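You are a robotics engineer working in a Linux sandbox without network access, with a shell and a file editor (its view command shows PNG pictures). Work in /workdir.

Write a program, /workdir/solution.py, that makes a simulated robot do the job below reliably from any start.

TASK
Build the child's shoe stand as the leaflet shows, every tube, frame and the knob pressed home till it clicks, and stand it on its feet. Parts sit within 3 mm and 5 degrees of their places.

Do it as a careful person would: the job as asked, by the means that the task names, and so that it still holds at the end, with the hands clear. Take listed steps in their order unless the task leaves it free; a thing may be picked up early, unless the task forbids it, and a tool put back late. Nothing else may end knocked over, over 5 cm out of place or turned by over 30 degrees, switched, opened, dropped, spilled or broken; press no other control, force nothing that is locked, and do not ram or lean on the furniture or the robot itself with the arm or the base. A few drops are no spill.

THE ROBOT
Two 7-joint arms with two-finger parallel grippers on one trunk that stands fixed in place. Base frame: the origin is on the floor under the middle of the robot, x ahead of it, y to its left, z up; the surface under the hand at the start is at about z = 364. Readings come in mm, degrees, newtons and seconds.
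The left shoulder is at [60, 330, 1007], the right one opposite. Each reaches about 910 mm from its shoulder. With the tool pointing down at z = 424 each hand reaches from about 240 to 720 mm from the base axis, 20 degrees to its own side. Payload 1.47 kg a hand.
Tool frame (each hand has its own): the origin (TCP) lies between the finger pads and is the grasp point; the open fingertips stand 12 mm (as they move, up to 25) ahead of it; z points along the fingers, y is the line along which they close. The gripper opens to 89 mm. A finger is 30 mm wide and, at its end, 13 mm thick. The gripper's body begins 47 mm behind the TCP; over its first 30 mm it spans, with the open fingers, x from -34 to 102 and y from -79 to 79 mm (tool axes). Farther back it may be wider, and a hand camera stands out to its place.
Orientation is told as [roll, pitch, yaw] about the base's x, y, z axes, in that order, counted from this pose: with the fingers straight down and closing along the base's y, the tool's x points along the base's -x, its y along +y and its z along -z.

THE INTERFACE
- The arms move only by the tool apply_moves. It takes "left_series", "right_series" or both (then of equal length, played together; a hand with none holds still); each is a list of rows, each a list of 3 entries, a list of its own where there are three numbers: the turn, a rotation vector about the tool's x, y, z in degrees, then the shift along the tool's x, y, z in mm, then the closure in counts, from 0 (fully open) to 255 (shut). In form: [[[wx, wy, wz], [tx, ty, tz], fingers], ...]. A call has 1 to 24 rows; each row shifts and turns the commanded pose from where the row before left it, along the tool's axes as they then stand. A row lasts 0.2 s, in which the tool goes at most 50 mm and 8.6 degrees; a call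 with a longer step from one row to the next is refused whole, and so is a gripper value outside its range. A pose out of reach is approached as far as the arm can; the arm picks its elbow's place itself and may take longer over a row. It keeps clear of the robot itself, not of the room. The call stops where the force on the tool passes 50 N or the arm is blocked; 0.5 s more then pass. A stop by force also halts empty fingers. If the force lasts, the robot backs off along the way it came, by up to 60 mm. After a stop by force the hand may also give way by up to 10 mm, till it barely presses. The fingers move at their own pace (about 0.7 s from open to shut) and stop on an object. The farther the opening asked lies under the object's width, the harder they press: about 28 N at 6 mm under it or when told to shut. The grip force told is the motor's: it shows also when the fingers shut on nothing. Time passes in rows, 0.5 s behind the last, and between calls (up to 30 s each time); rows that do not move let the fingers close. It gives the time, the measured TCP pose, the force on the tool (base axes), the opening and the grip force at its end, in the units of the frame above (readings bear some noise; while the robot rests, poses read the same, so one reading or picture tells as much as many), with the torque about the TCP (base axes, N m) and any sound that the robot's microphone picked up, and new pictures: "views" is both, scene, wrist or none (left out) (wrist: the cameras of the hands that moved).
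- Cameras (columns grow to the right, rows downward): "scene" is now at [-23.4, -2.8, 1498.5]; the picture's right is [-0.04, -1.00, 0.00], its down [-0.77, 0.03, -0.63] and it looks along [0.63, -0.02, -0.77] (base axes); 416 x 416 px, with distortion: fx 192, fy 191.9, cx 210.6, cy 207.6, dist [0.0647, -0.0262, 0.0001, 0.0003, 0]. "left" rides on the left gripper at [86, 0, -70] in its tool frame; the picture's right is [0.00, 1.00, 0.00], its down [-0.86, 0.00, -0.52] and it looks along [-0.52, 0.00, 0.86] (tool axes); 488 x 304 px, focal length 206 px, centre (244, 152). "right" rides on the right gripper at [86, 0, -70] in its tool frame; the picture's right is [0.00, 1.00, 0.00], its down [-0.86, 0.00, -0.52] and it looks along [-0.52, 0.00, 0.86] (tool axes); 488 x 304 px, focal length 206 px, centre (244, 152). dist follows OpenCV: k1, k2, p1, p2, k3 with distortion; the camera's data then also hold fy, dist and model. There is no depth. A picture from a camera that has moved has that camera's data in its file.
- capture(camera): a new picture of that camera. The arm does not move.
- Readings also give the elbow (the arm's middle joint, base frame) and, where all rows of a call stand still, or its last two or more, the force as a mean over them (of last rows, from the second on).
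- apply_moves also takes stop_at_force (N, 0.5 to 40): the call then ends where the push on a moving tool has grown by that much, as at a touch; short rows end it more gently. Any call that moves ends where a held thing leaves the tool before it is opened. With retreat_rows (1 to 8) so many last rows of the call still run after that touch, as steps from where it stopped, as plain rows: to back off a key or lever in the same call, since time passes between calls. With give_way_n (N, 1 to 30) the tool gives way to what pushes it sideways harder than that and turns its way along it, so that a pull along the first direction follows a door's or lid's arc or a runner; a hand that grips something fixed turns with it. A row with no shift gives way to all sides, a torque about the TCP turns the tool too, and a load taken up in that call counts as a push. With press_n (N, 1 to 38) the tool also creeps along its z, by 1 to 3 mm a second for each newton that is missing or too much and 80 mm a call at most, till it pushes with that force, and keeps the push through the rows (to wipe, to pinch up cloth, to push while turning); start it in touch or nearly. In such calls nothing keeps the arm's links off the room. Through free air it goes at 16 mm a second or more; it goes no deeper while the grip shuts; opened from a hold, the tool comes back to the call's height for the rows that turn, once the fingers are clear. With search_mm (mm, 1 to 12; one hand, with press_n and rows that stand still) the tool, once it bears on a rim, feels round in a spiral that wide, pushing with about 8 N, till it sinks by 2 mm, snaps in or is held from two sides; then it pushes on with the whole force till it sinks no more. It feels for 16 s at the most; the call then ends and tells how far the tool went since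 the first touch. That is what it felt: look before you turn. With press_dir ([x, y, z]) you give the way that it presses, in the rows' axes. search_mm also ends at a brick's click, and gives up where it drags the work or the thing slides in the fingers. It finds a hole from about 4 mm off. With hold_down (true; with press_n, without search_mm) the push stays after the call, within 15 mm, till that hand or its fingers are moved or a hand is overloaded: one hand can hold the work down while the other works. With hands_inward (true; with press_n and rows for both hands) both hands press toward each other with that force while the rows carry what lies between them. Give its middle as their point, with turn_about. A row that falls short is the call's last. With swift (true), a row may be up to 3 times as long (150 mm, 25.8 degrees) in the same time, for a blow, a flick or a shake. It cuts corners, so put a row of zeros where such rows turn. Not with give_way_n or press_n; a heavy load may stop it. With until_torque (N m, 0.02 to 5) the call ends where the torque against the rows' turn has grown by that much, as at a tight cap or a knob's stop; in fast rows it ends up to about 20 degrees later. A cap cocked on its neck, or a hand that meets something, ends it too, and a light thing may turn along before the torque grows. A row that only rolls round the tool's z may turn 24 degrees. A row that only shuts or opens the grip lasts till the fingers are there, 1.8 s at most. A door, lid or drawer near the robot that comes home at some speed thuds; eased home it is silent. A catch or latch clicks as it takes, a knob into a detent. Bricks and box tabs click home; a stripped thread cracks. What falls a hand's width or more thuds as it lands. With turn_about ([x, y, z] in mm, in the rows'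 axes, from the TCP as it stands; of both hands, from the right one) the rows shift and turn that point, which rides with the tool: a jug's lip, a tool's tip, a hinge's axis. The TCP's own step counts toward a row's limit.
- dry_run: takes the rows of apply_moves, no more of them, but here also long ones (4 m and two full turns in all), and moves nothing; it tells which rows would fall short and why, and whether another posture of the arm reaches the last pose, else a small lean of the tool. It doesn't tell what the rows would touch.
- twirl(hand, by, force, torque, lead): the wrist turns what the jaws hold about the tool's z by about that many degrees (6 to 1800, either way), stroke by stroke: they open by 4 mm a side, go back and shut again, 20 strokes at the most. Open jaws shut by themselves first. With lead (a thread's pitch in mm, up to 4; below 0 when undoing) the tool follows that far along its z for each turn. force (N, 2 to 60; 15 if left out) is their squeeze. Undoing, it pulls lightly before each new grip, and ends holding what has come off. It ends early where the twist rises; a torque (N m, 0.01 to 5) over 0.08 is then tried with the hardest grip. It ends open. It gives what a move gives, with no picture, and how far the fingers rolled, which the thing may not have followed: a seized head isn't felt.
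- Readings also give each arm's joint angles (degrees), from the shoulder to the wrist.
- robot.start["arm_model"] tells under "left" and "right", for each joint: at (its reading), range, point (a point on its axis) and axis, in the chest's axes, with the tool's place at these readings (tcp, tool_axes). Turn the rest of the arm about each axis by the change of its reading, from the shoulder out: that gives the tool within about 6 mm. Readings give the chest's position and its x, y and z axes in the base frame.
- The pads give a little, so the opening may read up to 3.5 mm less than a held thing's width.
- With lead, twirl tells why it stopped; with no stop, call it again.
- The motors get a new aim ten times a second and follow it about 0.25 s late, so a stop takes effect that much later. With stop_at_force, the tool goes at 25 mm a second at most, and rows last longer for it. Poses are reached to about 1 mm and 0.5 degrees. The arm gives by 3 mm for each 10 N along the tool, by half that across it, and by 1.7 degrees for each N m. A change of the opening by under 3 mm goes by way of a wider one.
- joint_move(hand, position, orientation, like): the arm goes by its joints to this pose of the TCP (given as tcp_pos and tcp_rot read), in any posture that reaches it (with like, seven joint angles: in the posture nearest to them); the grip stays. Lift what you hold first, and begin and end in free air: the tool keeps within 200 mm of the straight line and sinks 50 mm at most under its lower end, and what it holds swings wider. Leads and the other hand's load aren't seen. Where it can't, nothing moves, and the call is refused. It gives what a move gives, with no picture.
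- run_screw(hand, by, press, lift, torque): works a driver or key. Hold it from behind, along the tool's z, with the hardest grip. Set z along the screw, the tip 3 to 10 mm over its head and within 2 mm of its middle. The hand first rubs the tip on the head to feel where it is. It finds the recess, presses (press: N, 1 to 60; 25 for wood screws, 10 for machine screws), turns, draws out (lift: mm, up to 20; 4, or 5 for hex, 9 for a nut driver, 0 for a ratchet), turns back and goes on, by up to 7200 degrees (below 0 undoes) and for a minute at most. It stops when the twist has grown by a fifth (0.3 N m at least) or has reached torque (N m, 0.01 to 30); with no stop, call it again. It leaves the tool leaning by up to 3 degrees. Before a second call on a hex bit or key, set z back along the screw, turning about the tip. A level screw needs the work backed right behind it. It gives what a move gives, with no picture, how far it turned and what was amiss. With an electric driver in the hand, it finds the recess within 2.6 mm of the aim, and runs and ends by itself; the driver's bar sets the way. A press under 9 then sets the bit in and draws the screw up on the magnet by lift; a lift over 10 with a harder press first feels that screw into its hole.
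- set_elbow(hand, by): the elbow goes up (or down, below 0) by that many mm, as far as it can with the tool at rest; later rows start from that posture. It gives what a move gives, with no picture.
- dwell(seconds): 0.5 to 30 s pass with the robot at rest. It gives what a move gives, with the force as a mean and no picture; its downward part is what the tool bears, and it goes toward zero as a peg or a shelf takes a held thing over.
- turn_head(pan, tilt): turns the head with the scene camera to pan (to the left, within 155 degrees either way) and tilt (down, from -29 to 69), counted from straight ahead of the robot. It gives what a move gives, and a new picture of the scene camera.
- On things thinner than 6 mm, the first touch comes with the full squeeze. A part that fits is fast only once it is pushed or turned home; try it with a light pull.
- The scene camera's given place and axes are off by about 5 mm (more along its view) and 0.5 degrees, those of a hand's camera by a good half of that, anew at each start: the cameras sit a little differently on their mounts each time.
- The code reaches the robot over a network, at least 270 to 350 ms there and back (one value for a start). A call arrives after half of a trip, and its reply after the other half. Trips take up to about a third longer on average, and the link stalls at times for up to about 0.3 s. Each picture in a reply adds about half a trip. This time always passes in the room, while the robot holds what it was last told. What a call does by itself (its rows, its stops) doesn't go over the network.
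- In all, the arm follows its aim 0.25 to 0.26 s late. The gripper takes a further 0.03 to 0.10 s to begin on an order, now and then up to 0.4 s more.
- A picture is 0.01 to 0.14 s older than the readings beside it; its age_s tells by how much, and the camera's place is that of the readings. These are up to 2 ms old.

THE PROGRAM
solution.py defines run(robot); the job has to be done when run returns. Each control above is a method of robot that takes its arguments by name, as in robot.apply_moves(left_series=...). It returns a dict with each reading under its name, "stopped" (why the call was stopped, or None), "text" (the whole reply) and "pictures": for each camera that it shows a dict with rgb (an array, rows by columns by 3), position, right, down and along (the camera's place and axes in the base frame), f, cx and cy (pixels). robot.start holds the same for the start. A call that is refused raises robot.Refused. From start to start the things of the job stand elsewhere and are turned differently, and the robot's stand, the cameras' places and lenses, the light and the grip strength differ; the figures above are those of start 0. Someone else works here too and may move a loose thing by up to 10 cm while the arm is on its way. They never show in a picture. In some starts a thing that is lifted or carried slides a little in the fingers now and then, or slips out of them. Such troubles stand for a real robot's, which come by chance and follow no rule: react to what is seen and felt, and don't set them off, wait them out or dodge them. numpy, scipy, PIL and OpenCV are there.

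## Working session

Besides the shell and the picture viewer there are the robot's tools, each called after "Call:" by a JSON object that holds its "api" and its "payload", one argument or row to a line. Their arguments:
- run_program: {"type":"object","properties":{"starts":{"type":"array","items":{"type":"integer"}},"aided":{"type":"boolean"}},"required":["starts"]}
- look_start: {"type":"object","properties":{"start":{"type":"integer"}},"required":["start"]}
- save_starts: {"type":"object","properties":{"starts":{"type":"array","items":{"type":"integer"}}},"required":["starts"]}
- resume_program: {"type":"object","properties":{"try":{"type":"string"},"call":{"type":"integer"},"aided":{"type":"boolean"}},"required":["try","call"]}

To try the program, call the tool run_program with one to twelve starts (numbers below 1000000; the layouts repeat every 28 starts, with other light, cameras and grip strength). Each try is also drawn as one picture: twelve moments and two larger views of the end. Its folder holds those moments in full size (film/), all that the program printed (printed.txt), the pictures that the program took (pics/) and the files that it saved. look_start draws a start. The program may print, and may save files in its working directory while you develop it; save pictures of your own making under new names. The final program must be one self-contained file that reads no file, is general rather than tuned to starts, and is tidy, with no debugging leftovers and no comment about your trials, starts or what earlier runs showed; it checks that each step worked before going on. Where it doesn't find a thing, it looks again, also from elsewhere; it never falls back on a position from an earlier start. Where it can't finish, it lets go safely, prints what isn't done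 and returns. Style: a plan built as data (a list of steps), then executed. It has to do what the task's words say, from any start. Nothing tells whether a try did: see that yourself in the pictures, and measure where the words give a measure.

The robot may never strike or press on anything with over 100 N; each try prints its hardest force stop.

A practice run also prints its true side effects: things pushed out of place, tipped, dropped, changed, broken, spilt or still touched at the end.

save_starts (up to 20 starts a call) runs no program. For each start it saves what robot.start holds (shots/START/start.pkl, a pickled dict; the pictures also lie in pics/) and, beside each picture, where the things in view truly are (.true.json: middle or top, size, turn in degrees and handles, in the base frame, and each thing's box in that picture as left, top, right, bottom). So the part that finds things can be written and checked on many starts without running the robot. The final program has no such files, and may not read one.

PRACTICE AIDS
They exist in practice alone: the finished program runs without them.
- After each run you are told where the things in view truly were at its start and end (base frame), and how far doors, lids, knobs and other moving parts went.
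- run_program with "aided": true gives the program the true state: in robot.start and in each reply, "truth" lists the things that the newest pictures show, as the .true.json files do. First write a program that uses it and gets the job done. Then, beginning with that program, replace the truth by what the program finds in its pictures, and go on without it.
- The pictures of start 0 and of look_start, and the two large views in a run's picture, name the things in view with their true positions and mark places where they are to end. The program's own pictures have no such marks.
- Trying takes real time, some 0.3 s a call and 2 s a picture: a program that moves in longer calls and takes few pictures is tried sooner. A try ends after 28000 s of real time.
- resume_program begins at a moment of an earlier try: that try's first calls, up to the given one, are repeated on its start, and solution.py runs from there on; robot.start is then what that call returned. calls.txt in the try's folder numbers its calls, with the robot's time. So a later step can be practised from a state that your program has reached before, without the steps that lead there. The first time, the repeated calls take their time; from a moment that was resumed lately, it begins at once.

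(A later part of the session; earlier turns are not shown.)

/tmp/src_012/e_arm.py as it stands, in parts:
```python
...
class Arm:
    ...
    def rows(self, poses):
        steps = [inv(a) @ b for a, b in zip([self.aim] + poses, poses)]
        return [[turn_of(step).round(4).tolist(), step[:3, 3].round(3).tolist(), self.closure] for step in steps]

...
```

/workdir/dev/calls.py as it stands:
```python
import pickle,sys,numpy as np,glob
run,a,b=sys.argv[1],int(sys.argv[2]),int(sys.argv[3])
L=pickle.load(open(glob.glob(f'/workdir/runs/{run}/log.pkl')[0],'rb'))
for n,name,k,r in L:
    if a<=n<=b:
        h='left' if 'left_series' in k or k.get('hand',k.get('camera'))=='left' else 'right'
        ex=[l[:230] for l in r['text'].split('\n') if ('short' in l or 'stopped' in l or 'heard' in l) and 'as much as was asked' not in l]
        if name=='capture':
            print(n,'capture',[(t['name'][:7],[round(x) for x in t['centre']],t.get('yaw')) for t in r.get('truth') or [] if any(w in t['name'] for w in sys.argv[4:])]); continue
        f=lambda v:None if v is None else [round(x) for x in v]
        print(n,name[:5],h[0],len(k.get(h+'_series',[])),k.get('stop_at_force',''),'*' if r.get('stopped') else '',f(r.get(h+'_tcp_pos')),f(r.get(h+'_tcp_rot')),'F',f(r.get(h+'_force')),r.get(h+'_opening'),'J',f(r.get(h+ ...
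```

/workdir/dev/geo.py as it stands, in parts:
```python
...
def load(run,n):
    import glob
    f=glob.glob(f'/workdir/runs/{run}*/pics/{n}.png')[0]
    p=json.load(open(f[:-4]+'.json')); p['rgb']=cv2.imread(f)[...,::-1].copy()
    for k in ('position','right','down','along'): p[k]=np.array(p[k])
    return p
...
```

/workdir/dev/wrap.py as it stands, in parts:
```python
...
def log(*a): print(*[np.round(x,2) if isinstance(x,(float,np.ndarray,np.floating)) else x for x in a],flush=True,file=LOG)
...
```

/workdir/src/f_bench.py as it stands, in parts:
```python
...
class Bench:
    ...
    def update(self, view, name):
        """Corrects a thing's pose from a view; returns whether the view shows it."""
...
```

Call:
{"api": "run_program", "payload": {
  "starts": [400,401,402,403,404,407,413,414,416,419],
  "aided": true
}}

```text
start 400: the program ran to its end; ended at 437 s after 217 calls; force stops 0; side effects: kidrack tube8 on the floor; picture: runs/018_start400/film.png
truly, at the start (base frame, mm): blue side frame middle [617.0, 24.0, 750.0], turned 88.0 degrees; shelf tube middle [624.0, 200.0, 815.0], turned -98.0 degrees; shelf tube middle [630.0, 247.0, 815.0], turned -98.0 degrees; shelf tube middle [637.0, 293.0, 815.0], turned -98.0 degrees; shelf tube middle [644.0, 340.0, 815.0], turned -98.0 degrees; handrail tube middle [651.0, 386.0, 815.0], turned -98.0 degrees; white middle frame middle [840.0, 191.0, 755.0], turned 97.0 degrees; shelf tube middle [660.0, -168.0, 815.0], turned -85.0 degrees; shelf tube middle [664.0, -215.0, 815.0], turned -85.0 degrees; shelf tube middle [668.0, -262.0, 815.0], turned -85.0 degrees; shelf tube middle [672.0, -309.0, 815.0], turned -85.0 degrees; handrail tube middle [676.0, -355.0,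 815.0], turned -85.0 degrees; red side frame middle [808.0, -235.0, 755.0], turned -90.0 degrees; hanging knob middle [628.0, -258.0, 782.0], turned -179.0 degrees; parts board middle [607.0, 298.0, 753.0], turned -98.0 degrees
truly, at the end (base frame, mm): blue side frame middle [652.0, -24.0, 750.0], turned -172.0 degrees; shelf tube middle [737.0, -61.0, 818.0], turned -150.0 degrees; shelf tube middle [725.0, 34.0, 818.0], turned -145.0 degrees; shelf tube middle [623.0, -77.0, 818.0], turned -156.0 degrees; shelf tube middle [611.0, 18.0, 818.0], turned -150.0 degrees; handrail tube middle [543.0, -39.0, 818.0], turned -127.0 degrees; white middle frame middle [652.0, -24.0, 891.0], turned -172.0 degrees; shelf tube middle [725.0, 34.0, 964.0], turned -32.0 degrees; shelf tube middle [750.0, -185.0, 761.0], turned 63.0 degrees; shelf tube middle [198.0, 88.0, 7.0], turned 81.0 degrees; shelf tube middle [623.0, -77.0, 965.0], turned -20.0 degrees; handrail tube middle [542.0, -39.0, 965.0], turned -63.0 degrees; red side frame middle [808.0, -235.0, 755.0], turned -90.0 degrees; hanging knob middle [579.0, -1.0, 752.0], turned 147.0 degrees; parts board middle [638.0, -265.0, 753.0], turned -85.0 degrees; parts board middle [607.0, 297.0, 753.0], turned -98.0 degrees
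The shoe stand is built and stands on its feet.

start 401: the program ran to its end; ended at 429 s after 211 calls; force stops 0; side effects: kidrack tube9 on the floor; picture: runs/018_start401/film.png
truly, at the start (base frame, mm): blue side frame middle [691.0, -96.0, 750.0], turned -88.0 degrees; shelf tube middle [658.0, 83.0, 815.0], turned -91.0 degrees; shelf tube middle [659.0, 130.0, 815.0], turned -91.0 degrees; shelf tube middle [660.0, 177.0, 815.0], turned -91.0 degrees; shelf tube middle [661.0, 224.0, 815.0], turned -91.0 degrees; handrail tube middle [662.0, 271.0, 815.0], turned -91.0 degrees; white middle frame middle [830.0, 150.0, 755.0], turned -88.0 degrees; shelf tube middle [673.0, -270.0, 815.0], turned -92.0 degrees; shelf tube middle [671.0, -317.0, 815.0], turned -92.0 degrees; shelf tube middle [669.0, -364.0, 815.0], turned -92.0 degrees; shelf tube middle [668.0, -411.0, 815.0], turned -92.0 degrees; handrail tube middle [666.0, -458.0, 815.0], turned -92.0 degrees; red side frame middle [847.0, -330.0, 755.0], turned -88.0 degrees; hanging knob middle [621.0, -302.0, 782.0], turned -141.0 degrees
truly, at the end (base frame, mm): blue side frame middle [648.0, -54.0, 750.0], turned 179.0 degrees; shelf tube middle [727.0, -104.0, 818.0], turned -154.0 degrees; shelf tube middle [729.0, -8.0, 818.0], turned -148.0 degrees; shelf tube middle [612.0, -101.0, 818.0], turned -165.0 degrees; shelf tube middle [614.0, -5.0, 818.0], turned -151.0 degrees; handrail tube middle [538.0, -52.0, 818.0], turned -129.0 degrees; white middle frame middle [648.0, -54.0, 891.0], turned 179.0 degrees; shelf tube middle [729.0, -8.0, 964.0], turned -34.0 degrees; shelf tube middle [734.0, -102.0, 965.0], turned -32.0 degrees; shelf tube middle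 [546.0, -206.0, 746.0], turned 131.0 degrees; handrail tube middle [538.0, -51.0, 965.0], turned -45.0 degrees; red side frame middle [847.0, -330.0, 755.0], turned -88.0 degrees; hanging knob middle [618.0, -324.0, 779.0], turned -177.0 degrees; parts board middle [640.0, -363.0, 753.0], turned -92.0 degrees
The shoe stand is built and stands on its feet.

start 402: the program ran to its end; ended at 403 s after 206 calls; force stops 0; side effects: kidrack knob on the floor; picture: runs/018_start402/film.png
truly, at the start (base frame, mm): blue side frame middle [660.0, 5.0, 750.0], turned -90.0 degrees; shelf tube middle [651.0, 186.0, 815.0], turned -94.0 degrees; shelf tube middle [654.0, 233.0, 815.0], turned -94.0 degrees; shelf tube middle [657.0, 280.0, 815.0], turned -94.0 degrees; shelf tube middle [660.0, 327.0, 815.0], turned -94.0 degrees; handrail tube middle [663.0, 374.0, 815.0], turned -94.0 degrees; white middle frame middle [835.0, 283.0, 755.0], turned 86.0 degrees; shelf tube middle [677.0, -175.0, 815.0], turned -92.0 degrees; shelf tube middle [675.0, -222.0, 815.0], turned -92.0 degrees; shelf tube middle [674.0, -269.0, 815.0], turned -92.0 degrees; shelf tube middle [672.0, -316.0, 815.0], turned -92.0 degrees; handrail tube middle [671.0, -363.0, 815.0], turned -92.0 degrees; red side frame middle [808.0, -235.0, 755.0], turned -90.0 degrees; hanging knob middle [632.0, -333.0, 782.0], turned 56.0 degrees
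truly, at the end (base frame, mm): blue side frame middle [648.0, 8.0, 750.0], turned 179.0 degrees; shelf tube middle [728.0, -41.0, 818.0], turned -150.0 degrees; shelf tube middle [729.0, 55.0, 818.0], turned -143.0 degrees; shelf tube middle [613.0, -40.0, 818.0], turned -154.0 degrees; shelf tube middle [614.0, 56.0, 818.0], turned -147.0 degrees; handrail tube middle [538.0, 9.0, 818.0], turned -124.0 degrees; white middle frame middle [648.0, 8.0, 891.0], turned 179.0 degrees; shelf tube middle [729.0, 55.0, 964.0], turned -31.0 degrees; shelf tube middle [807.0, -102.0, 757.0], turned 20.0 degrees; shelf tube middle [677.0, -265.0, 815.0], turned -93.0 degrees; shelf tube middle [613.0, -40.0, 965.0], turned -27.0 degrees; handrail tube middle [48.0, 177.0, 55.0], turned -107.0 degrees; red side frame middle [808.0, -235.0, 755.0], turned -90.0 degrees; parts board middle [627.0, 282.0, 753.0], turned -93.0 degrees; parts board middle [644.0, -269.0, 753.0], turned -92.0 degrees
The shoe stand is built and stands on its feet.

start 403: the program ran to its end; ended at 413 s after 200 calls; force stops 0; side effects: none; picture: runs/018_start403/film.png
truly, at the start (base frame, mm): blue side frame middle [665.0, -12.0, 750.0], turned -89.0 degrees; shelf tube middle [666.0, 190.0, 815.0], turned -88.0 degrees; shelf tube middle [665.0, 237.0, 815.0], turned -88.0 degrees; shelf tube middle [664.0, 284.0, 815.0], turned -88.0 degrees; shelf tube middle [662.0, 331.0, 815.0], turned -88.0 degrees; handrail tube middle [661.0, 378.0, 815.0], turned -88.0 degrees; white middle frame middle [807.0, 232.0, 755.0], turned -89.0 degrees; shelf tube middle [660.0, -181.0, 815.0], turned -90.0 degrees; shelf tube middle [660.0, -228.0, 815.0], turned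 -90.0 degrees; shelf tube middle [660.0, -275.0, 815.0], turned -90.0 degrees; shelf tube middle [660.0, -322.0, 815.0], turned -90.0 degrees; handrail tube middle [660.0, -369.0, 815.0], turned -90.0 degrees; red side frame middle [819.0, -248.0, 755.0], turned -89.0 degrees; hanging knob middle [584.0, -170.0, 782.0], turned 85.0 degrees; parts board middle [630.0, -275.0, 753.0], turned -90.0 degrees
truly, at the end (base frame, mm): blue side frame middle [647.0, 2.0, 750.0], turned 179.0 degrees; shelf tube middle [726.0, -46.0, 818.0], turned -149.0 degrees; shelf tube middle [727.0, 50.0, 818.0], turned -149.0 degrees; shelf tube middle [611.0, -45.0, 818.0], turned -155.0 degrees; shelf tube middle [612.0, 51.0, 818.0], turned -147.0 degrees; handrail tube middle [537.0, 3.0, 818.0], turned -124.0 degrees; white middle frame middle [647.0, 2.0, 891.0], turned 179.0 degrees; shelf tube middle [727.0, 50.0, 964.0], turned -30.0 degrees; shelf tube middle [638.0, -109.0, 766.0], turned 177.0 degrees; shelf tube middle [675.0, -257.0, 824.0], turned -77.0 degrees; shelf tube middle [661.0, -321.0, 815.0], turned -89.0 degrees; handrail tube middle [660.0, -369.0, 815.0], turned -90.0 degrees; red side frame middle [819.0, -248.0, 755.0], turned -89.0 degrees; hanging knob middle [531.0, -223.0, 755.0], turned -71.0 degrees; parts board middle [634.0, 283.0, 753.0], turned -88.0 degrees; parts board middle [630.0, -275.0, 753.0], turned -90.0 degrees
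The shoe stand is built and stands on its feet.

start 404: the program ran to its end; ended at 427 s after 205 calls; force stops 0; side effects: kidrack knob on the floor; picture: runs/018_start404/film.png
truly, at the start (base frame, mm): blue side frame middle [686.0, 11.0, 750.0], turned -95.0 degrees; shelf tube middle [674.0, 204.0, 815.0], turned -87.0 degrees; shelf tube middle [672.0, 251.0, 815.0], turned -87.0 degrees; shelf tube middle [670.0, 298.0, 815.0], turned -87.0 degrees; shelf tube middle [667.0, 345.0, 815.0], turned -87.0 degrees; handrail tube middle [665.0, 392.0, 815.0], turned -87.0 degrees; white middle frame middle [852.0, 239.0, 755.0], turned -95.0 degrees; shelf tube middle [669.0, -178.0, 815.0], turned -93.0 degrees; shelf tube middle [667.0, -225.0, 815.0], turned -93.0 degrees; shelf tube middle [664.0, -272.0, 815.0], turned -93.0 degrees; shelf tube middle [661.0, -319.0, 815.0], turned -93.0 degrees; handrail tube middle [659.0, -366.0, 815.0], turned -93.0 degrees; red side frame middle [815.0, -240.0, 755.0], turned -95.0 degrees; hanging knob middle [598.0, -258.0, 782.0], turned -128.0 degrees; parts board middle [634.0, -270.0, 753.0], turned -93.0 degrees; parts board middle [640.0, 296.0, 753.0], turned -87.0 degrees
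truly, at the end (base frame, mm): blue side frame middle [648.0, 2.0, 750.0], turned -179.0 degrees; shelf tube middle [728.0, -46.0, 818.0], turned -149.0 degrees; shelf tube middle [727.0, 50.0, 818.0], turned -143.0 degrees; shelf tube middle [613.0, -47.0, 818.0], turned -154.0 degrees; shelf tube middle [612.0, 49.0, 818.0], turned -147.0 degrees; handrail tube middle [537.0, 0.0, 818.0], turned -124.0 degrees; white middle frame middle [648.0, 2.0, 891.0], turned -179.0 degrees; shelf tube middle [727.0, 50.0, 964.0], turned -30.0 degrees; shelf tube middle [728.0, -46.0, 965.0], turned -27.0 degrees; shelf tube middle [571.0, 161.0, 746.0], turned -94.0 degrees; shelf tube middle [613.0, -47.0, 965.0], turned -19.0 degrees; handrail tube middle [604.0, -95.0, 767.0], turned 12.0 degrees; red side frame middle [815.0, -240.0, 755.0], turned -95.0 degrees; parts board middle [640.0, 297.0, 753.0], turned -87.0 degrees
The shoe stand is built and stands on its feet.

start 407: the program ran to its end; ended at 347 s after 157 calls; force stops 0; side effects: kidrack knob on the floor; picture: runs/018_start407/film.png
truly, at the start (base frame, mm): blue side frame middle [665.0, 8.0, 750.0], turned -85.0 degrees; shelf tube middle [658.0, 202.0, 815.0], turned -82.0 degrees; shelf tube middle [651.0, 248.0, 815.0], turned -82.0 degrees; shelf tube middle [645.0, 295.0, 815.0], turned -82.0 degrees; shelf tube middle [638.0, 341.0, 815.0], turned -82.0 degrees; handrail tube middle [631.0, 388.0, 815.0], turned -82.0 degrees; white middle frame middle [870.0, 359.0, 755.0], turned -87.0 degrees; shelf tube middle [671.0, -182.0, 815.0], turned -92.0 degrees; shelf tube middle [670.0, -229.0, 815.0], turned -92.0 degrees; shelf tube middle [668.0, -276.0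, 815.0], turned -92.0 degrees; shelf tube middle [667.0, -323.0, 815.0], turned -92.0 degrees; handrail tube middle [665.0, -370.0, 815.0], turned -92.0 degrees; red side frame middle [834.0, -218.0, 755.0], turned -85.0 degrees; hanging knob middle [614.0, -358.0, 782.0], turned 165.0 degrees
truly, at the end (base frame, mm): blue side frame middle [650.0, 4.0, 750.0], turned 178.0 degrees; shelf tube middle [729.0, -46.0, 818.0], turned -150.0 degrees; shelf tube middle [731.0, 50.0, 818.0], turned -143.0 degrees; shelf tube middle [614.0, -43.0, 818.0], turned -154.0 degrees; shelf tube middle [617.0, 53.0, 818.0], turned -147.0 degrees; handrail tube middle [540.0, 7.0, 818.0], turned -124.0 degrees; white middle frame middle [825.0, 297.0, 755.0], turned -108.0 degrees; shelf tube middle [671.0, -182.0, 815.0], turned -92.0 degrees; shelf tube middle [670.0, -229.0, 815.0], turned -92.0 degrees; shelf tube middle [668.0, -276.0, 815.0], turned -92.0 degrees; shelf tube middle [667.0, -323.0, 815.0], turned -92.0 degrees; handrail tube middle [665.0, -370.0, 815.0], turned -92.0 degrees; red side frame middle [826.0, -217.0, 755.0], turned -82.0 degrees; parts board middle [615.0, 290.0, 753.0], turned -82.0 degrees
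The shoe stand is built and stands on its feet.

start 413: the program ran to its end; ended at 347 s after 162 calls; force stops 0; side effects: kidrack knob on the floor; picture: runs/018_start413/film.png
truly, at the start (base frame, mm): blue side frame middle [673.0, 4.0, 750.0], turned -87.0 degrees; shelf tube middle [634.0, 197.0, 815.0], turned -99.0 degrees; shelf tube middle [641.0, 243.0, 815.0], turned -99.0 degrees; shelf tube middle [649.0, 289.0, 815.0], turned -99.0 degrees; shelf tube middle [656.0, 336.0, 815.0], turned -99.0 degrees; handrail tube middle [664.0, 382.0, 815.0], turned -99.0 degrees; white middle frame middle [806.0, 253.0, 755.0], turned -87.0 degrees; shelf tube middle [654.0, -182.0, 815.0], turned -87.0 degrees; shelf tube middle [657.0, -229.0, 815.0], turned -87.0 degrees; shelf tube middle [659.0, -276.0, 815.0], turned -87.0 degrees; shelf tube middle [662.0, -323.0, 815.0], turned -87.0 degrees; handrail tube middle [664.0, -370.0, 815.0], turned -87.0 degrees; red side frame middle [836.0, -226.0, 755.0], turned -87.0 degrees; hanging knob middle [625.0, -329.0, 782.0], turned -91.0 degrees; parts board middle [629.0, -277.0, 753.0], turned -87.0 degrees
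truly, at the end (base frame, mm): blue side frame middle [645.0, 9.0, 750.0], turned -179.0 degrees; shelf tube middle [725.0, -38.0, 818.0], turned -148.0 degrees; shelf tube middle [724.0, 58.0, 818.0], turned -141.0 degrees; shelf tube middle [610.0, -40.0, 818.0], turned -153.0 degrees; shelf tube middle [609.0, 56.0, 818.0], turned -145.0 degrees; handrail tube middle [534.0, 7.0, 818.0], turned -124.0 degrees; white middle frame middle [807.0, 243.0, 755.0], turned -89.0 degrees; shelf tube middle [650.0, -108.0, 747.0], turned -108.0 degrees; shelf tube middle [656.0, -229.0, 815.0], turned -90.0 degrees; shelf tube middle [664.0, -270.0, 815.0], turned -99.0 degrees; shelf tube middle [667.0, -325.0, 815.0], turned -88.0 degrees; handrail tube middle [664.0, -370.0, 815.0], turned -87.0 degrees; red side frame middle [718.0, -202.0, 776.0], turned -120.0 degrees; parts board middle [619.0, 294.0, 753.0], turned -99.0 degrees
The shoe stand is built and stands on its feet.

start 414: the program ran to its end; ended at 322 s after 151 calls; force stops 0; side effects: none; picture: runs/018_start414/film.png
truly, at the start (base frame, mm): blue side frame middle [676.0, -3.0, 750.0], turned -80.0 degrees; shelf tube middle [638.0, 185.0, 815.0], turned -99.0 degrees; shelf tube middle [645.0, 231.0, 815.0], turned -99.0 degrees; shelf tube middle [653.0, 278.0, 815.0], turned -99.0 degrees; shelf tube middle [660.0, 324.0, 815.0], turned -99.0 degrees; handrail tube middle [667.0, 371.0, 815.0], turned -99.0 degrees; white middle frame middle [823.0, 301.0, 755.0], turned 88.0 degrees; shelf tube middle [669.0, -190.0, 815.0], turned -82.0 degrees; shelf tube middle [675.0, -237.0, 815.0], turned -82.0 degrees; shelf tube middle [681.0, -283.0, 815.0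], turned -82.0 degrees; shelf tube middle [688.0, -330.0, 815.0], turned -82.0 degrees; handrail tube middle [694.0, -376.0, 815.0], turned -82.0 degrees; red side frame middle [870.0, -341.0, 755.0], turned 82.0 degrees; hanging knob middle [611.0, -329.0, 782.0], turned -12.0 degrees
truly, at the end (base frame, mm): blue side frame middle [647.0, -4.0, 750.0], turned -179.0 degrees; shelf tube middle [728.0, -50.0, 818.0], turned -148.0 degrees; shelf tube middle [726.0, 46.0, 818.0], turned -141.0 degrees; shelf tube middle [613.0, -53.0, 818.0], turned -153.0 degrees; shelf tube middle [611.0, 43.0, 818.0], turned -146.0 degrees; handrail tube middle [537.0, -6.0, 818.0], turned -124.0 degrees; white middle frame middle [752.0, 269.0, 773.0], turned 126.0 degrees; shelf tube middle [668.0, -190.0, 815.0], turned -82.0 degrees; shelf tube middle [675.0, -232.0, 815.0], turned -81.0 degrees; shelf tube middle [681.0, -283.0, 815.0], turned -82.0 degrees; shelf tube middle [688.0, -330.0, 815.0], turned -82.0 degrees; handrail tube middle [694.0, -376.0, 815.0], turned -82.0 degrees; red side frame middle [635.0, -174.0, 779.0], turned 176.0 degrees; parts board middle [623.0, 282.0, 753.0], turned -99.0 degrees; parts board middle [652.0, -287.0, 753.0], turned -82.0 degrees
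The shoe stand is built and stands on its feet.

start 416: the program ran to its end; ended at 325 s after 145 calls; force stops 0; side effects: none; picture: runs/018_start416/film.png
truly, at the start (base frame, mm): blue side frame middle [663.0, 40.0, 750.0], turned -85.0 degrees; shelf tube middle [646.0, 242.0, 815.0], turned -86.0 degrees; shelf tube middle [643.0, 288.0, 815.0], turned -86.0 degrees; shelf tube middle [639.0, 335.0, 815.0], turned -86.0 degrees; shelf tube middle [636.0, 382.0, 815.0], turned -86.0 degrees; handrail tube middle [633.0, 429.0, 815.0], turned -86.0 degrees; white middle frame middle [830.0, 357.0, 755.0], turned 107.0 degrees; shelf tube middle [671.0, -135.0, 815.0], turned -91.0 degrees; shelf tube middle [671.0, -182.0, 815.0], turned -91.0 degrees; shelf tube middle [670.0, -229.0, 815.0], turned -91.0 degrees; shelf tube middle [670.0, -276.0, 815.0], turned -91.0 degrees; handrail tube middle [669.0, -323.0, 815.0], turned -91.0 degrees; red side frame middle [833.0, -185.0, 755.0], turned -85.0 degrees; hanging knob middle [601.0, -126.0, 782.0], turned 94.0 degrees; parts board middle [640.0, -229.0, 753.0], turned -91.0 degrees; parts board middle [609.0, 333.0, 753.0], turned -86.0 degrees
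truly, at the end (base frame, mm): blue side frame middle [649.0, 37.0, 750.0], turned 179.0 degrees; shelf tube middle [728.0, -12.0, 818.0], turned -148.0 degrees; shelf tube middle [729.0, 84.0, 818.0], turned -140.0 degrees; shelf tube middle [613.0, -10.0, 818.0], turned -152.0 degrees; shelf tube middle [614.0, 86.0, 818.0], turned -144.0 degrees; handrail tube middle [538.0, 39.0, 818.0], turned -121.0 degrees; white middle frame middle [680.0, 107.0, 769.0], turned 163.0 degrees; shelf tube middle [671.0, -135.0, 815.0], turned -91.0 degrees; shelf tube middle [665.0, -178.0, 815.0], turned -91.0 degrees; shelf tube middle [670.0, -229.0, 815.0], turned -91.0 degrees; shelf tube middle [670.0, -276.0, 815.0], turned -91.0 degrees; handrail tube middle [669.0, -323.0, 815.0], turned -91.0 degrees; red side frame middle [678.0, -124.0, 779.0], turned 167.0 degrees; hanging knob middle [601.0, -126.0, 782.0], turned 94.0 degrees; parts board middle [640.0, -229.0, 753.0], turned -91.0 degrees; parts board middle [609.0, 333.0, 753.0], turned -86.0 degrees
The shoe stand is built and stands on its feet.

start 419: the program ran to its end; ended at 342 s after 166 calls; force stops 0; side effects: kidrack knob on the floor; picture: runs/018_start419/film.png
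truly, at the start (base frame, mm): blue side frame middle [705.0, -78.0, 750.0], turned -88.0 degrees; shelf tube middle [660.0, 97.0, 815.0], turned -88.0 degrees; shelf tube middle [658.0, 144.0, 815.0], turned -88.0 degrees; shelf tube middle [656.0, 191.0, 815.0], turned -88.0 degrees; shelf tube middle [655.0, 238.0, 815.0], turned -88.0 degrees; handrail tube middle [653.0, 285.0, 815.0], turned -88.0 degrees; white middle frame middle [846.0, 167.0, 755.0], turned -88.0 degrees; shelf tube middle [663.0, -275.0, 815.0], turned -88.0 degrees; shelf tube middle [664.0, -322.0, 815.0], turned -88.0 degrees; handrail tube middle [668.0, -462.0, 815.0], turned -88.0 degrees; red side frame middle [859.0, -313.0, 755.0], turned -88.0 degrees; hanging knob middle [620.0, -452.0, 782.0], turned -12.0 degrees; parts board middle [626.0, 190.0, 753.0], turned -88.0 degrees
truly, at the end (base frame, mm): blue side frame middle [649.0, -39.0, 750.0], turned 179.0 degrees; shelf tube middle [728.0, -89.0, 818.0], turned -155.0 degrees; shelf tube middle [730.0, 7.0, 818.0], turned -146.0 degrees; shelf tube middle [613.0, -87.0, 818.0], turned -157.0 degrees; shelf tube middle [615.0, 9.0, 818.0], turned -150.0 degrees; handrail tube middle [539.0, -37.0, 818.0], turned -126.0 degrees; white middle frame middle [847.0, 167.0, 755.0], turned -89.0 degrees; shelf tube middle [663.0, -275.0, 815.0], turned -88.0 degrees; shelf tube middle [664.0, -322.0, 815.0], turned -88.0 degrees; shelf tube middle [662.0, -373.0, 815.0], turned -90.0 degrees; shelf tube middle [666.0, -415.0, 815.0], turned -88.0 degrees; handrail tube middle [668.0, -462.0, 815.0], turned -88.0 degrees; red side frame middle [842.0, -295.0, 755.0], turned -89.0 degrees
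The shoe stand is built and stands on its feet.
```

```bash
cd /workdir && for r in runs/018*; do echo $r; grep -E "TROUBLE|FELL|DROP" $r/log.txt | cut -c1-150; done
```

```text
runs/018_start400
DROP tube -5 [ 737.31  -61.84 1065.99]
FELL 152 tube [('shelf tube', [750.0, -185.0, 761.0], 63.0, 102)]
DROP tube -2 [ 608.7    16.86 1042.79]
FELL 170 tube [('shelf tube', [198.0, 88.0, 7.0], 81.0, 90)]
DROP tube -1 [ 623.41  -77.39 1038.34]
FELL 185 tube []
DROP tube -11 [ 543.37  -39.78 1043.19]
FELL 201 tube []
DROP knob -1 [ 539.39  -41.44 1111.11]
FELL 211 knob [('hanging knob', [579.0, -1.0, 752.0], 147.0, 79)]
runs/018_start401
DROP tube -9 [ 730.04 -103.77 1042.77]
FELL 159 tube [('shelf tube', [734.0, -102.0, 965.0], -32.0, 7)]
DROP tube -6 [ 613.63   -5.99 1066.71]
FELL 175 tube [('shelf tube', [546.0, -206.0, 746.0], 131.0, 90)]
DROP tube -1 [ 608.59 -101.96 1066.61]
TROUBLE the right arm did not get there (out of reach)
DROP tube -1 [ 538.06  -53.69 1041.69]
FELL 203 tube [('shelf tube', [134.0, -739.0, 7.0], 47.0, 90)]
DROP knob -13 [ 619.94 -186.38 1071.23]
TROUBLE the right arm did not get there (out of reach)
runs/018_start402
DROP tube -5 [ 729.81  -39.73 1067.72]
FELL 147 tube [('shelf tube', [807.0, -102.0, 757.0], 20.0, 99)]
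DROP tube -1 [ 673.05 -270.82  921.01]
FELL 162 tube []
DROP tube -12 [ 613.18  -39.89 1040.69]
FELL 178 tube [('shelf tube', [677.0, -265.0, 815.0], -93.0, 5)]
DROP tube -2 [ 540.24    6.27 1068.73]
FELL 196 tube [('handrail tube', [48.0, 177.0, 55.0], -107.0, 90)]
DROP knob -8 [ 533.81  -38.47 1114.44]
TROUBLE the right arm did not get there (out of reach)
runs/018_start403
DROP tube -7 [ 726.22  -46.29 1069.11]
FELL 159 tube [('shelf tube', [638.0, -109.0, 766.0], 177.0, 99)]
DROP tube -13 [ 615.9    48.78 1067.8 ]
FELL 174 tube [('shelf tube', [675.0, -257.0, 825.0], -76.0, 21)]
DROP tube -1 [ 660.78 -320.12  920.35]
TROUBLE the right arm did not get there (out of reach)
TROUBLE the right arm did not get there (out of reach)
DROP knob -8 [ 531.16  -36.48 1110.7 ]
TROUBLE the right arm did not get there (out of reach)
runs/018_start404
DROP tube -11 [ 727.17  -46.29 1042.67]
FELL 152 tube []
DROP tube -1 [ 610.47   47.47 1065.33]
FELL 162 tube [('shelf tube', [571.0, 161.0, 746.0], -94.0, 90)]
DROP tube -1 [ 612.63  -48.45 1042.2 ]
FELL 186 tube []
DROP tube -6 [ 533.34   -1.84 1066.05]
FELL 196 tube []
DROP knob -1 [ 533.16   -1.42 1112.55]
FELL 205 knob [('hanging knob', [-273.0, 416.0, 12.0], 33.0, 79)]
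runs/018_start407
DROP white -13 [610.07  10.15 931.69]
FELL 120 white [('white middle frame', [825.0, 297.0, 755.0], -108.0, 0)]
DROP red -2 [ 754.91 -210.7   899.53]
FELL 140 red [('red side frame', [826.0, -217.0, 755.0], -82.0, 0)]
DROP knob 0 [ 534.91    6.61 1110.28]
FELL 157 knob [('hanging knob', [388.0, 157.0, 15.0], -69.0, 180)]
runs/018_start413
DROP white -15 [609.99   9.72 930.13]
FELL 125 white [('white middle frame', [807.0, 243.0, 755.0], -89.0, 0)]
DROP red -14 [ 660.03   87.61 1074.82]
FELL 147 red [('red side frame', [720.0, -204.0, 776.0], -126.0, 8)]
DROP knob -3 [ 531.2     2.95 1110.95]
FELL 162 knob [('hanging knob', [556.0, -97.0, 12.0], -59.0, 79)]
runs/018_start414
DROP white -17 [610.81  -6.45 929.19]
FELL 120 white [('white middle frame', [752.0, 269.0, 773.0], 126.0, 7)]
DROP red -7 [ 558.56  -48.9  1073.78]
FELL 138 red [('red side frame', [634.0, -174.0, 779.0], 175.0, 12)]
DROP knob -5 [ 533.68  -41.9  1109.61]
TROUBLE the right arm did not get there (out of reach)
runs/018_start416
DROP white -4 [612.7   39.05 928.84]
FELL 116 white [('white middle frame', [680.0, 107.0, 769.0], 163.0, 0)]
DROP red -7 [ 663.97  115.79 1076.69]
FELL 138 red [('red side frame', [678.0, -124.0, 779.0], 167.0, 9)]
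TROUBLE the right arm did not get there (out of reach)
runs/018_start419
DROP white -6 [852.87 131.93 941.19]
FELL 126 white [('white middle frame', [847.0, 167.0, 755.0], -89.0, 0)]
DROP red -4 [ 842.16 -330.82  783.65]
FELL 148 red [('red side frame', [842.0, -295.0, 755.0], -89.0, 0)]
DROP knob -3 [ 535.39  -36.94 1115.39]
FELL 166 knob []
```

```bash
cd /workdir && python - <<'E'
import pickle,glob
for r in ('401','403','414','416'):
    L=pickle.load(open(f'runs/018_start{r}/log.pkl','rb'))
    print(r,[n for n,name,k,x in L if 'short' in x['text']])
E
python dev/calls.py 018_start416 134 146 xx | cut -c1-330;  python dev/calls.py 018_start403 180 193 xx | cut -c1-330
```

```text
401 [190, 210, 211]
403 [189, 190, 199, 200]
414 [150, 151]
416 [145]
134 capture []
135 apply r 23   [663, 115, 1076] [-1, 35, 178] F [1, 0, 0] 29.2 J [60, 42, -33, 57, 0, 58, 41] heard: thud
136 apply r 1   [664, 116, 1114] [-1, 35, 178] F [0, 0, 0] 29.2 J [57, 45, -32, 45, 2, 66, 39]
137 apply r 10   [372, -51, 1290] [0, 52, -180] F [0, 0, 0] 88.7 J [95, -31, -18, 108, -60, 88, 74]
138 capture []
139 apply r 13   [632, -138, 952] [0, 35, -162] F [0, 0, 1] 88.7 J [125, -39, -99, 118, -73, 35, 48]
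140 capture []
141 apply r 8   [579, -86, 925] [-1, 55, 158] F [0, 0, 1] 88.7 J [158, -27, -112, 122, -95, 66, 122]
142 capture []
143 apply r 15   [650, -211, 933] [0, 50, -106] F [0, 0, 1] 88.7 J [159, -56, -153, 57, -150, -64, 88]
144 capture []
145 apply r 9   [611, -148, 933] [-1, 27, -125] F [0, 0, -1] 56.1 J [176, -40, -158, 70, -174, -54, 133] right hand out of reach, approached as far as the arm can: row 6 (row 6: joint 1, 5 at its end (1 is at the shoulder); short by 6.0 mm and 2.0 degrees)
180 capture []
181 apply r 15   [659, -323, 920] [0, 25, 150] F [0, 0, 0] 38.5 J [40, 76, -99, 72, -99, -78, 176]
182 capture []
183 apply r 1   [660, -322, 920] [0, 26, 150] F [0, 1, -1] 38.5 J [39, 82, -106, 73, -92, -83, 175]
184 apply r 1   [659, -320, 919] [0, 25, 150] F [0, 0, 0] 38.5 J [39, 81, -106, 72, -91, -83, 175]
185 apply r 1   [659, -320, 919] [0, 25, 150] F [0, 0, 0] 38.5 J [39, 81, -106, 72, -92, -83, 175]
186 apply r 10 4  [660, -320, 871] [0, 25, 150] F [-1, -1, 0] 38.5 J [42, 82, -99, 78, -93, -76, 173]
187 apply r 1   [660, -320, 870] [0, 25, 150] F [1, -1, 0] 12.7 J [42, 82, -99, 78, -93, -76, 173]
188 apply r 4   [660, -320, 921] [0, 25, 150] F [-1, 0, 0] 29.8 J [40, 80, -104, 72, -93, -82, 175]
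189 apply r 1   [659, -319, 925] [0, 25, 150] F [0, -1, 0] 29.8 J [39, 80, -106, 72, -92, -83, 175] right hand out of reach, approached as far as the arm can: row 1 (row 1: joint 7 at its end (1 is at the shoulder); short by 36.0 mm and 0.0 degrees)
190 apply r 6   [658, -318, 936] [0, 25, 151] F [-1, 0, 1] 37.7 J [39, 80, -106, 70, -93, -84, 176] right hand out of reach, approached as far as the arm can: row 1 (row 1: joint 7 at its end (1 is at the shoulder); short by 25.0 mm and 1.0 degrees)
191 apply r 9   [577, -166, 855] [0, 20, -163] F [-1, 0, 0] 55.5 J [64, 72, -90, 100, -91, -75, 125]
192 capture []
193 apply r 1   [583, -171, 856] [0, 20, -163] F [0, 0, 1] 55.5 J [62, 73, -90, 98, -91, -76, 125]
```

```bash
cd /workdir && cat > dev/joints.py <<'E'
import pickle,glob,sys,numpy as np
for r in sys.argv[1:]:
    L=pickle.load(open(r+'/log.pkl','rb')); o=[]
    for h in ('left','right'):
        J=np.array([x[h+'_joint angles'] for n,name,k,x in L[2:] if h+'_joint angles' in x]); E=np.array([x[h+'_elbow'][2] for n,name,k,x in L[2:] if h+'_elbow' in x])
        if len(J): o.append(f"{h[0]} max {np.round(abs(J).max(0)[[0,2,4,6]]).astype(int)} J6min {J[:,5].min():.0f} elbow {E.min():.0f}")
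    print(r[5:],*o,'jm',sum(name=='joint_move' for n,name,k,x in L))
E
python dev/joints.py runs/012_start2* runs/012_start30[237]; python - <<'E'
import pickle
s=pickle.load(open('/workdir/shots/400/start.pkl','rb'))
print([j['range'] for j in s['arm_model']['right']['joints']] if 'joints' in s['arm_model']['right'] else s['arm_model']['right'])
E
```

```text
012_start282 l max [147 140 137 137] J6min 0 elbow 1083 r max [ 45  36 141 171] J6min -32 elbow 1094 jm 3
012_start283 l max [ 83  89 173 170] J6min -2 elbow 1108 r max [176 110 175 171] J6min -1 elbow 1010 jm 4
012_start284 l max [133 133 156 156] J6min -74 elbow 1073 r max [130 156 140 169] J6min -30 elbow 1067 jm 5
012_start285 l max [134 131 160 160] J6min -75 elbow 1087 r max [134 101 144 151] J6min -95 elbow 968 jm 5
012_start287 l max [126 130 176 171] J6min -1 elbow 1105 r max [ 56  52 176 167] J6min -2 elbow 1193 jm 5
012_start289 l max [149 141 134 133] J6min -0 elbow 1088 r max [117 147  83 143] J6min -95 elbow 983 jm 4
012_start294 l max [ 85 104 144 174] J6min -81 elbow 1074 r max [124 130 132 141] J6min -81 elbow 1097 jm 5
012_start297 l max [132 132 175 175] J6min -95 elbow 954 r max [ 75  73 125 124] J6min -0 elbow 1038 jm 5
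012_start302 l max [148 154 143 174] J6min -77 elbow 1079 r max [135 130 138 146] J6min -78 elbow 1076 jm 6
012_start303 l max [ 43  55 130 130] J6min 1 elbow 1058 r max [ 62  47 138 176] J6min -31 elbow 1074 jm 2
012_start307 l max [ 51  54 134 134] J6min 0 elbow 1106 r max [116 146  81 134] J6min -95 elbow 979 jm 3
{'at': [-39.15, 7.63, -3.55, 101.0, 0.5, 71.38, 137.17], 'range': [[-175.0, 175.0], [-116.0, 118.0], [-175.0, 175.0], [-3.0, 181.0], [-175.0, 175.0], [-95.0, 178.0], [-175.0, 175.0]], 'point': [[60.0, -330.0, 0.0], [60.0, -330.0, 0.0], [90.2, -354.6, 290.4], [128.4, -389.9, 283.4], [385.0, -626.9, 247.6], [385.0, -626.9, 247.6], [440.8, -678.5, 150.6]], 'axis': [[0.0, 0.0, 1.0], [0.6313, 0.7755, 0.0], [0.103, -0.0838, 0.9911], [0.6778, 0.7352, -0.0082], [0.695, -0.6443, -0.3192], [0.6798, 0.7334, 0.0], [0.0001, 0.0, -1.0]], 'slides': [False, False, False, False, False, False, False], 'tcp': [440.8, -678.5, 0.8], 'tool_axes': [[-1.0, 0.0, -0.0001], [0.0, 1.0, 0.0], [0.0001, 0.0, -1.0]]}
```

```bash
cd /workdir && cat > dev/jseq.py <<'E'
import pickle,sys,numpy as np
L=pickle.load(open(sys.argv[1]+'/log.pkl','rb')); last={}
for n,name,k,x in L:
    if name in('apply_moves','joint_move','set_elbow'):
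        h='left' if 'left_series' in k or k.get('hand')=='left' else 'right'
        J=np.array(x[h+'_joint angles'])
        if h not in last or abs(J-last[h]).max()>float(sys.argv[2]):
            last[h]=J; print(n,name[0],h[0],*np.round(x[h+'_tcp_pos']).astype(int),'|',*np.round(x[h+'_tcp_rot'][1:]).astype(int),'|',*np.round(J).astype(int),'|',round(x[h+'_elbow'][2]))
E
python dev/jseq.py runs/012_start285 30 | paste - - 
```

```text
1 j l 470 480 1100 | 20 -160 | -18 -24 -2 125 -1 59 1 | 1296	2 j r 470 -480 1099 | 20 160 | -18 -24 -2 125 -1 59 0 | 1296
4 a l 653 134 1036 | 31 -180 | -2 10 24 106 -24 38 37 | 1290	6 a l 643 29 979 | 28 95 | -16 36 49 85 -2 55 -61 | 1222
8 a l 640 83 978 | 25 -125 | 28 30 6 77 -30 74 96 | 1234	10 a l 560 123 978 | 55 160 | 20 0 -1 124 -160 -2 160 | 1301
12 a l 470 479 1102 | 20 -160 | -134 -26 86 90 -145 -75 151 | 1270	13 j l 470 479 1100 | 20 -160 | -20 -24 0 125 0 59 0 | 1296
16 a r 642 -138 977 | 28 -95 | -14 24 29 93 18 58 -82 | 1261	18 a r 640 -199 979 | 25 125 | 18 19 3 95 -28 63 88 | 1267
20 a r 560 -237 978 | 55 -160 | -62 -6 54 147 -60 -30 44 | 1301	22 a r 469 -480 1101 | 20 160 | -134 -26 85 90 -144 -74 151 | 1274
23 j r 470 -481 1100 | 20 160 | -23 -24 2 125 1 59 -1 | 1298	24 a l 674 -84 818 | 20 177 | 24 55 21 68 -38 48 54 | 1136
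33 a l 612 -19 794 | 20 90 | -14 59 55 90 -38 45 -43 | 1130	40 a l 649 133 921 | 30 -144 | 1 25 29 100 -50 54 92 | 1254
46 a l 730 -70 924 | 30 149 | 5 55 44 66 -48 44 22 | 1149	54 a l 643 182 922 | 25 -144 | -10 22 34 105 -44 50 83 | 1262
60 a l 732 30 925 | 26 156 | -6 47 45 77 -44 45 23 | 1180	67 a l 639 227 923 | 25 -144 | -15 18 33 110 -42 46 79 | 1272
72 a l 614 -67 924 | 25 144 | -6 39 52 94 -46 41 28 | 1212	80 a l 632 277 923 | 25 -144 | -24 15 36 114 -42 42 74 | 1278
88 a l 614 26 924 | 25 152 | -19 29 54 108 -41 34 28 | 1248	95 a l 627 320 926 | 25 -174 | -51 12 53 124 -29 26 29 | 1287
103 a l 539 -21 897 | 25 144 | -16 25 55 118 -43 28 30 | 1262	109 a l 471 481 1105 | 20 -160 | -127 45 131 121 -43 75 33 | 1238
110 j l 470 479 1102 | 20 -160 | -20 -24 0 125 0 59 0 | 1293	112 a l 830 145 818 | 30 177 | 8 58 9 65 -24 30 27 | 1119
121 a l 612 -22 930 | 30 88 | -18 43 57 91 -12 48 -59 | 1199	128 a l 471 482 1101 | 20 -160 | -79 -36 44 122 32 67 -26 | 1268
129 a r 660 -234 922 | 35 150 | -12 18 29 113 -58 39 86 | 1271	136 a r 730 22 1069 | 36 -152 | -4 42 51 68 -43 49 20 | 1204
143 a r 660 -277 923 | 25 150 | -24 19 36 110 -42 41 67 | 1269	148 a r 728 -73 1068 | 25 -159 | -10 39 50 67 -36 62 16 | 1212
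156 a r 660 -324 922 | 25 150 | -31 19 37 112 -42 38 62 | 1270	164 a r 613 25 1067 | 25 -147 | -11 25 56 88 -28 54 16 | 1257
170 a r 657 -370 920 | 25 150 | -32 17 33 113 -38 35 56 | 1274	178 a r 614 -71 1067 | 25 -155 | -28 13 58 101 -16 48 10 | 1287
198 a r 474 -481 1102 | 20 160 | -46 -25 21 124 12 60 -9 | 1291	200 a r 836 -307 819 | 25 161 | -10 60 25 61 -44 43 45 | 1111
207 a r 615 -22 1075 | 24 -91 | -23 44 74 73 -24 75 -48 | 1210	215 a r 594 -419 851 | 20 171 | -53 18 43 128 -31 21 22 | 1274
220 a r 542 -22 1117 | 20 -147 | -72 -16 94 96 20 64 -13 | 1287	226 a r 471 -481 1099 | 20 160 | -60 -29 31 124 21 62 -16 | 1285
228 a r 606 -46 1212 | 35 -153 | -82 -12 101 87 18 56 -10 | 1289	230 a r 471 -482 1099 | 20 160 | -59 -28 31 124 19 62 -16 | 1286
232 a r 482 -35 897 | 60 10 | 82 81 -34 116 70 -95 27 | 1008	235 a r 751 -23 1003 | 29 174 | 46 40 -31 72 21 42 17 | 1200
240 a r 470 -480 1100 | 20 160 | 38 -36 -43 124 -32 66 25 | 1266	
```

```bash
cd /workdir && cat > dev/fell.py <<'E'
import pickle,glob,re,sys,numpy as np,cv2
def load_src():
    g={'__name__':'sol'}
    src=''.join(open(f).read() for f in sorted(glob.glob('/workdir/src/*.py')))
    exec(compile(src,'sol','exec'),g); g['log']=lambda *a:None
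    from scipy.spatial.transform import Rotation
    g['six']=lambda T:np.r_[T[:3,3],Rotation.from_matrix(T[:3,:3]).as_euler('xyz',degrees=True)]
    return g
def cases(g):
    for r in sorted(glob.glob('/workdir/runs/018_*')):
        L={n:(name,k,x) for n,name,k,x in pickle.load(open(r+'/log.pkl','rb'))}
        lines=open(r+'/log.txt').read().split('\n')
        for i,l in enumerate(lines):
            m=re.match(r'FELL (\d+) (\w+) (.*)',l)
            if not m: continue
            t=eval(m.group(3)); n0=int(m.group(1))
            if not t or t[0][1][2]<700: continue
            ns=[n0]
            for l2 in lines[i+1:]:
                if l2.startswith('VIEW'): ns.append(int(l2.split()[1]))
                elif l2.startswith('=='): break
            try: st=pickle.load(open(f'{r}/fell{n0}.pkl','rb'))
            except FileNotFoundError: continue
            b=g['Bench'](); b.__dict__.update(st['bench']); eyes={}
            for h,(e,o,c) in st['arms'].items(): eyes[h]=g['Eye'](); eyes[h].__dict__.update(e)
            views=[]
            for n in ns:
                name,k,x=L[n]; h=k['camera']
                op=[L[j][2][h+'_opening'] for j in range(n,0,-1) if j in L and h+'_opening' in L[j][2]][0]
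                views.append(g['View'](x['pictures'][h],eyes[h],op))
            yield r[-3:],n0,m.group(2),t[0],b,views
if __name__=='__main__':
    g=load_src(); rows=[]
    for r,n0,name,t,b,views in cases(g):
        if name not in sys.argv[1:]: continue
        ims=[cv2.cvtColor(v.rgb.astype(np.uint8),cv2.COLOR_RGB2BGR)[20:270,84:404] for v in views[1:]]
        ims+=[ims[0]*0]*(3-len(ims)); rows.append(np.hstack(ims)); print(r,n0,t)
    rows+=[rows[0]*0]*(len(rows)%2)
    cv2.imwrite('/tmp/a.png',np.vstack([np.hstack(rows[i:i+2]) for i in range(0,len(rows),2)]))
E
python dev/fell.py tube
```

```text
400 152 ('shelf tube', [750.0, -185.0, 761.0], 63.0, 102)
401 159 ('shelf tube', [734.0, -102.0, 965.0], -32.0, 7)
401 175 ('shelf tube', [546.0, -206.0, 746.0], 131.0, 90)
402 147 ('shelf tube', [807.0, -102.0, 757.0], 20.0, 99)
402 178 ('shelf tube', [677.0, -265.0, 815.0], -93.0, 5)
403 159 ('shelf tube', [638.0, -109.0, 766.0], 177.0, 99)
403 174 ('shelf tube', [675.0, -257.0, 825.0], -76.0, 21)
404 162 ('shelf tube', [571.0, 161.0, 746.0], -94.0, 90)
```

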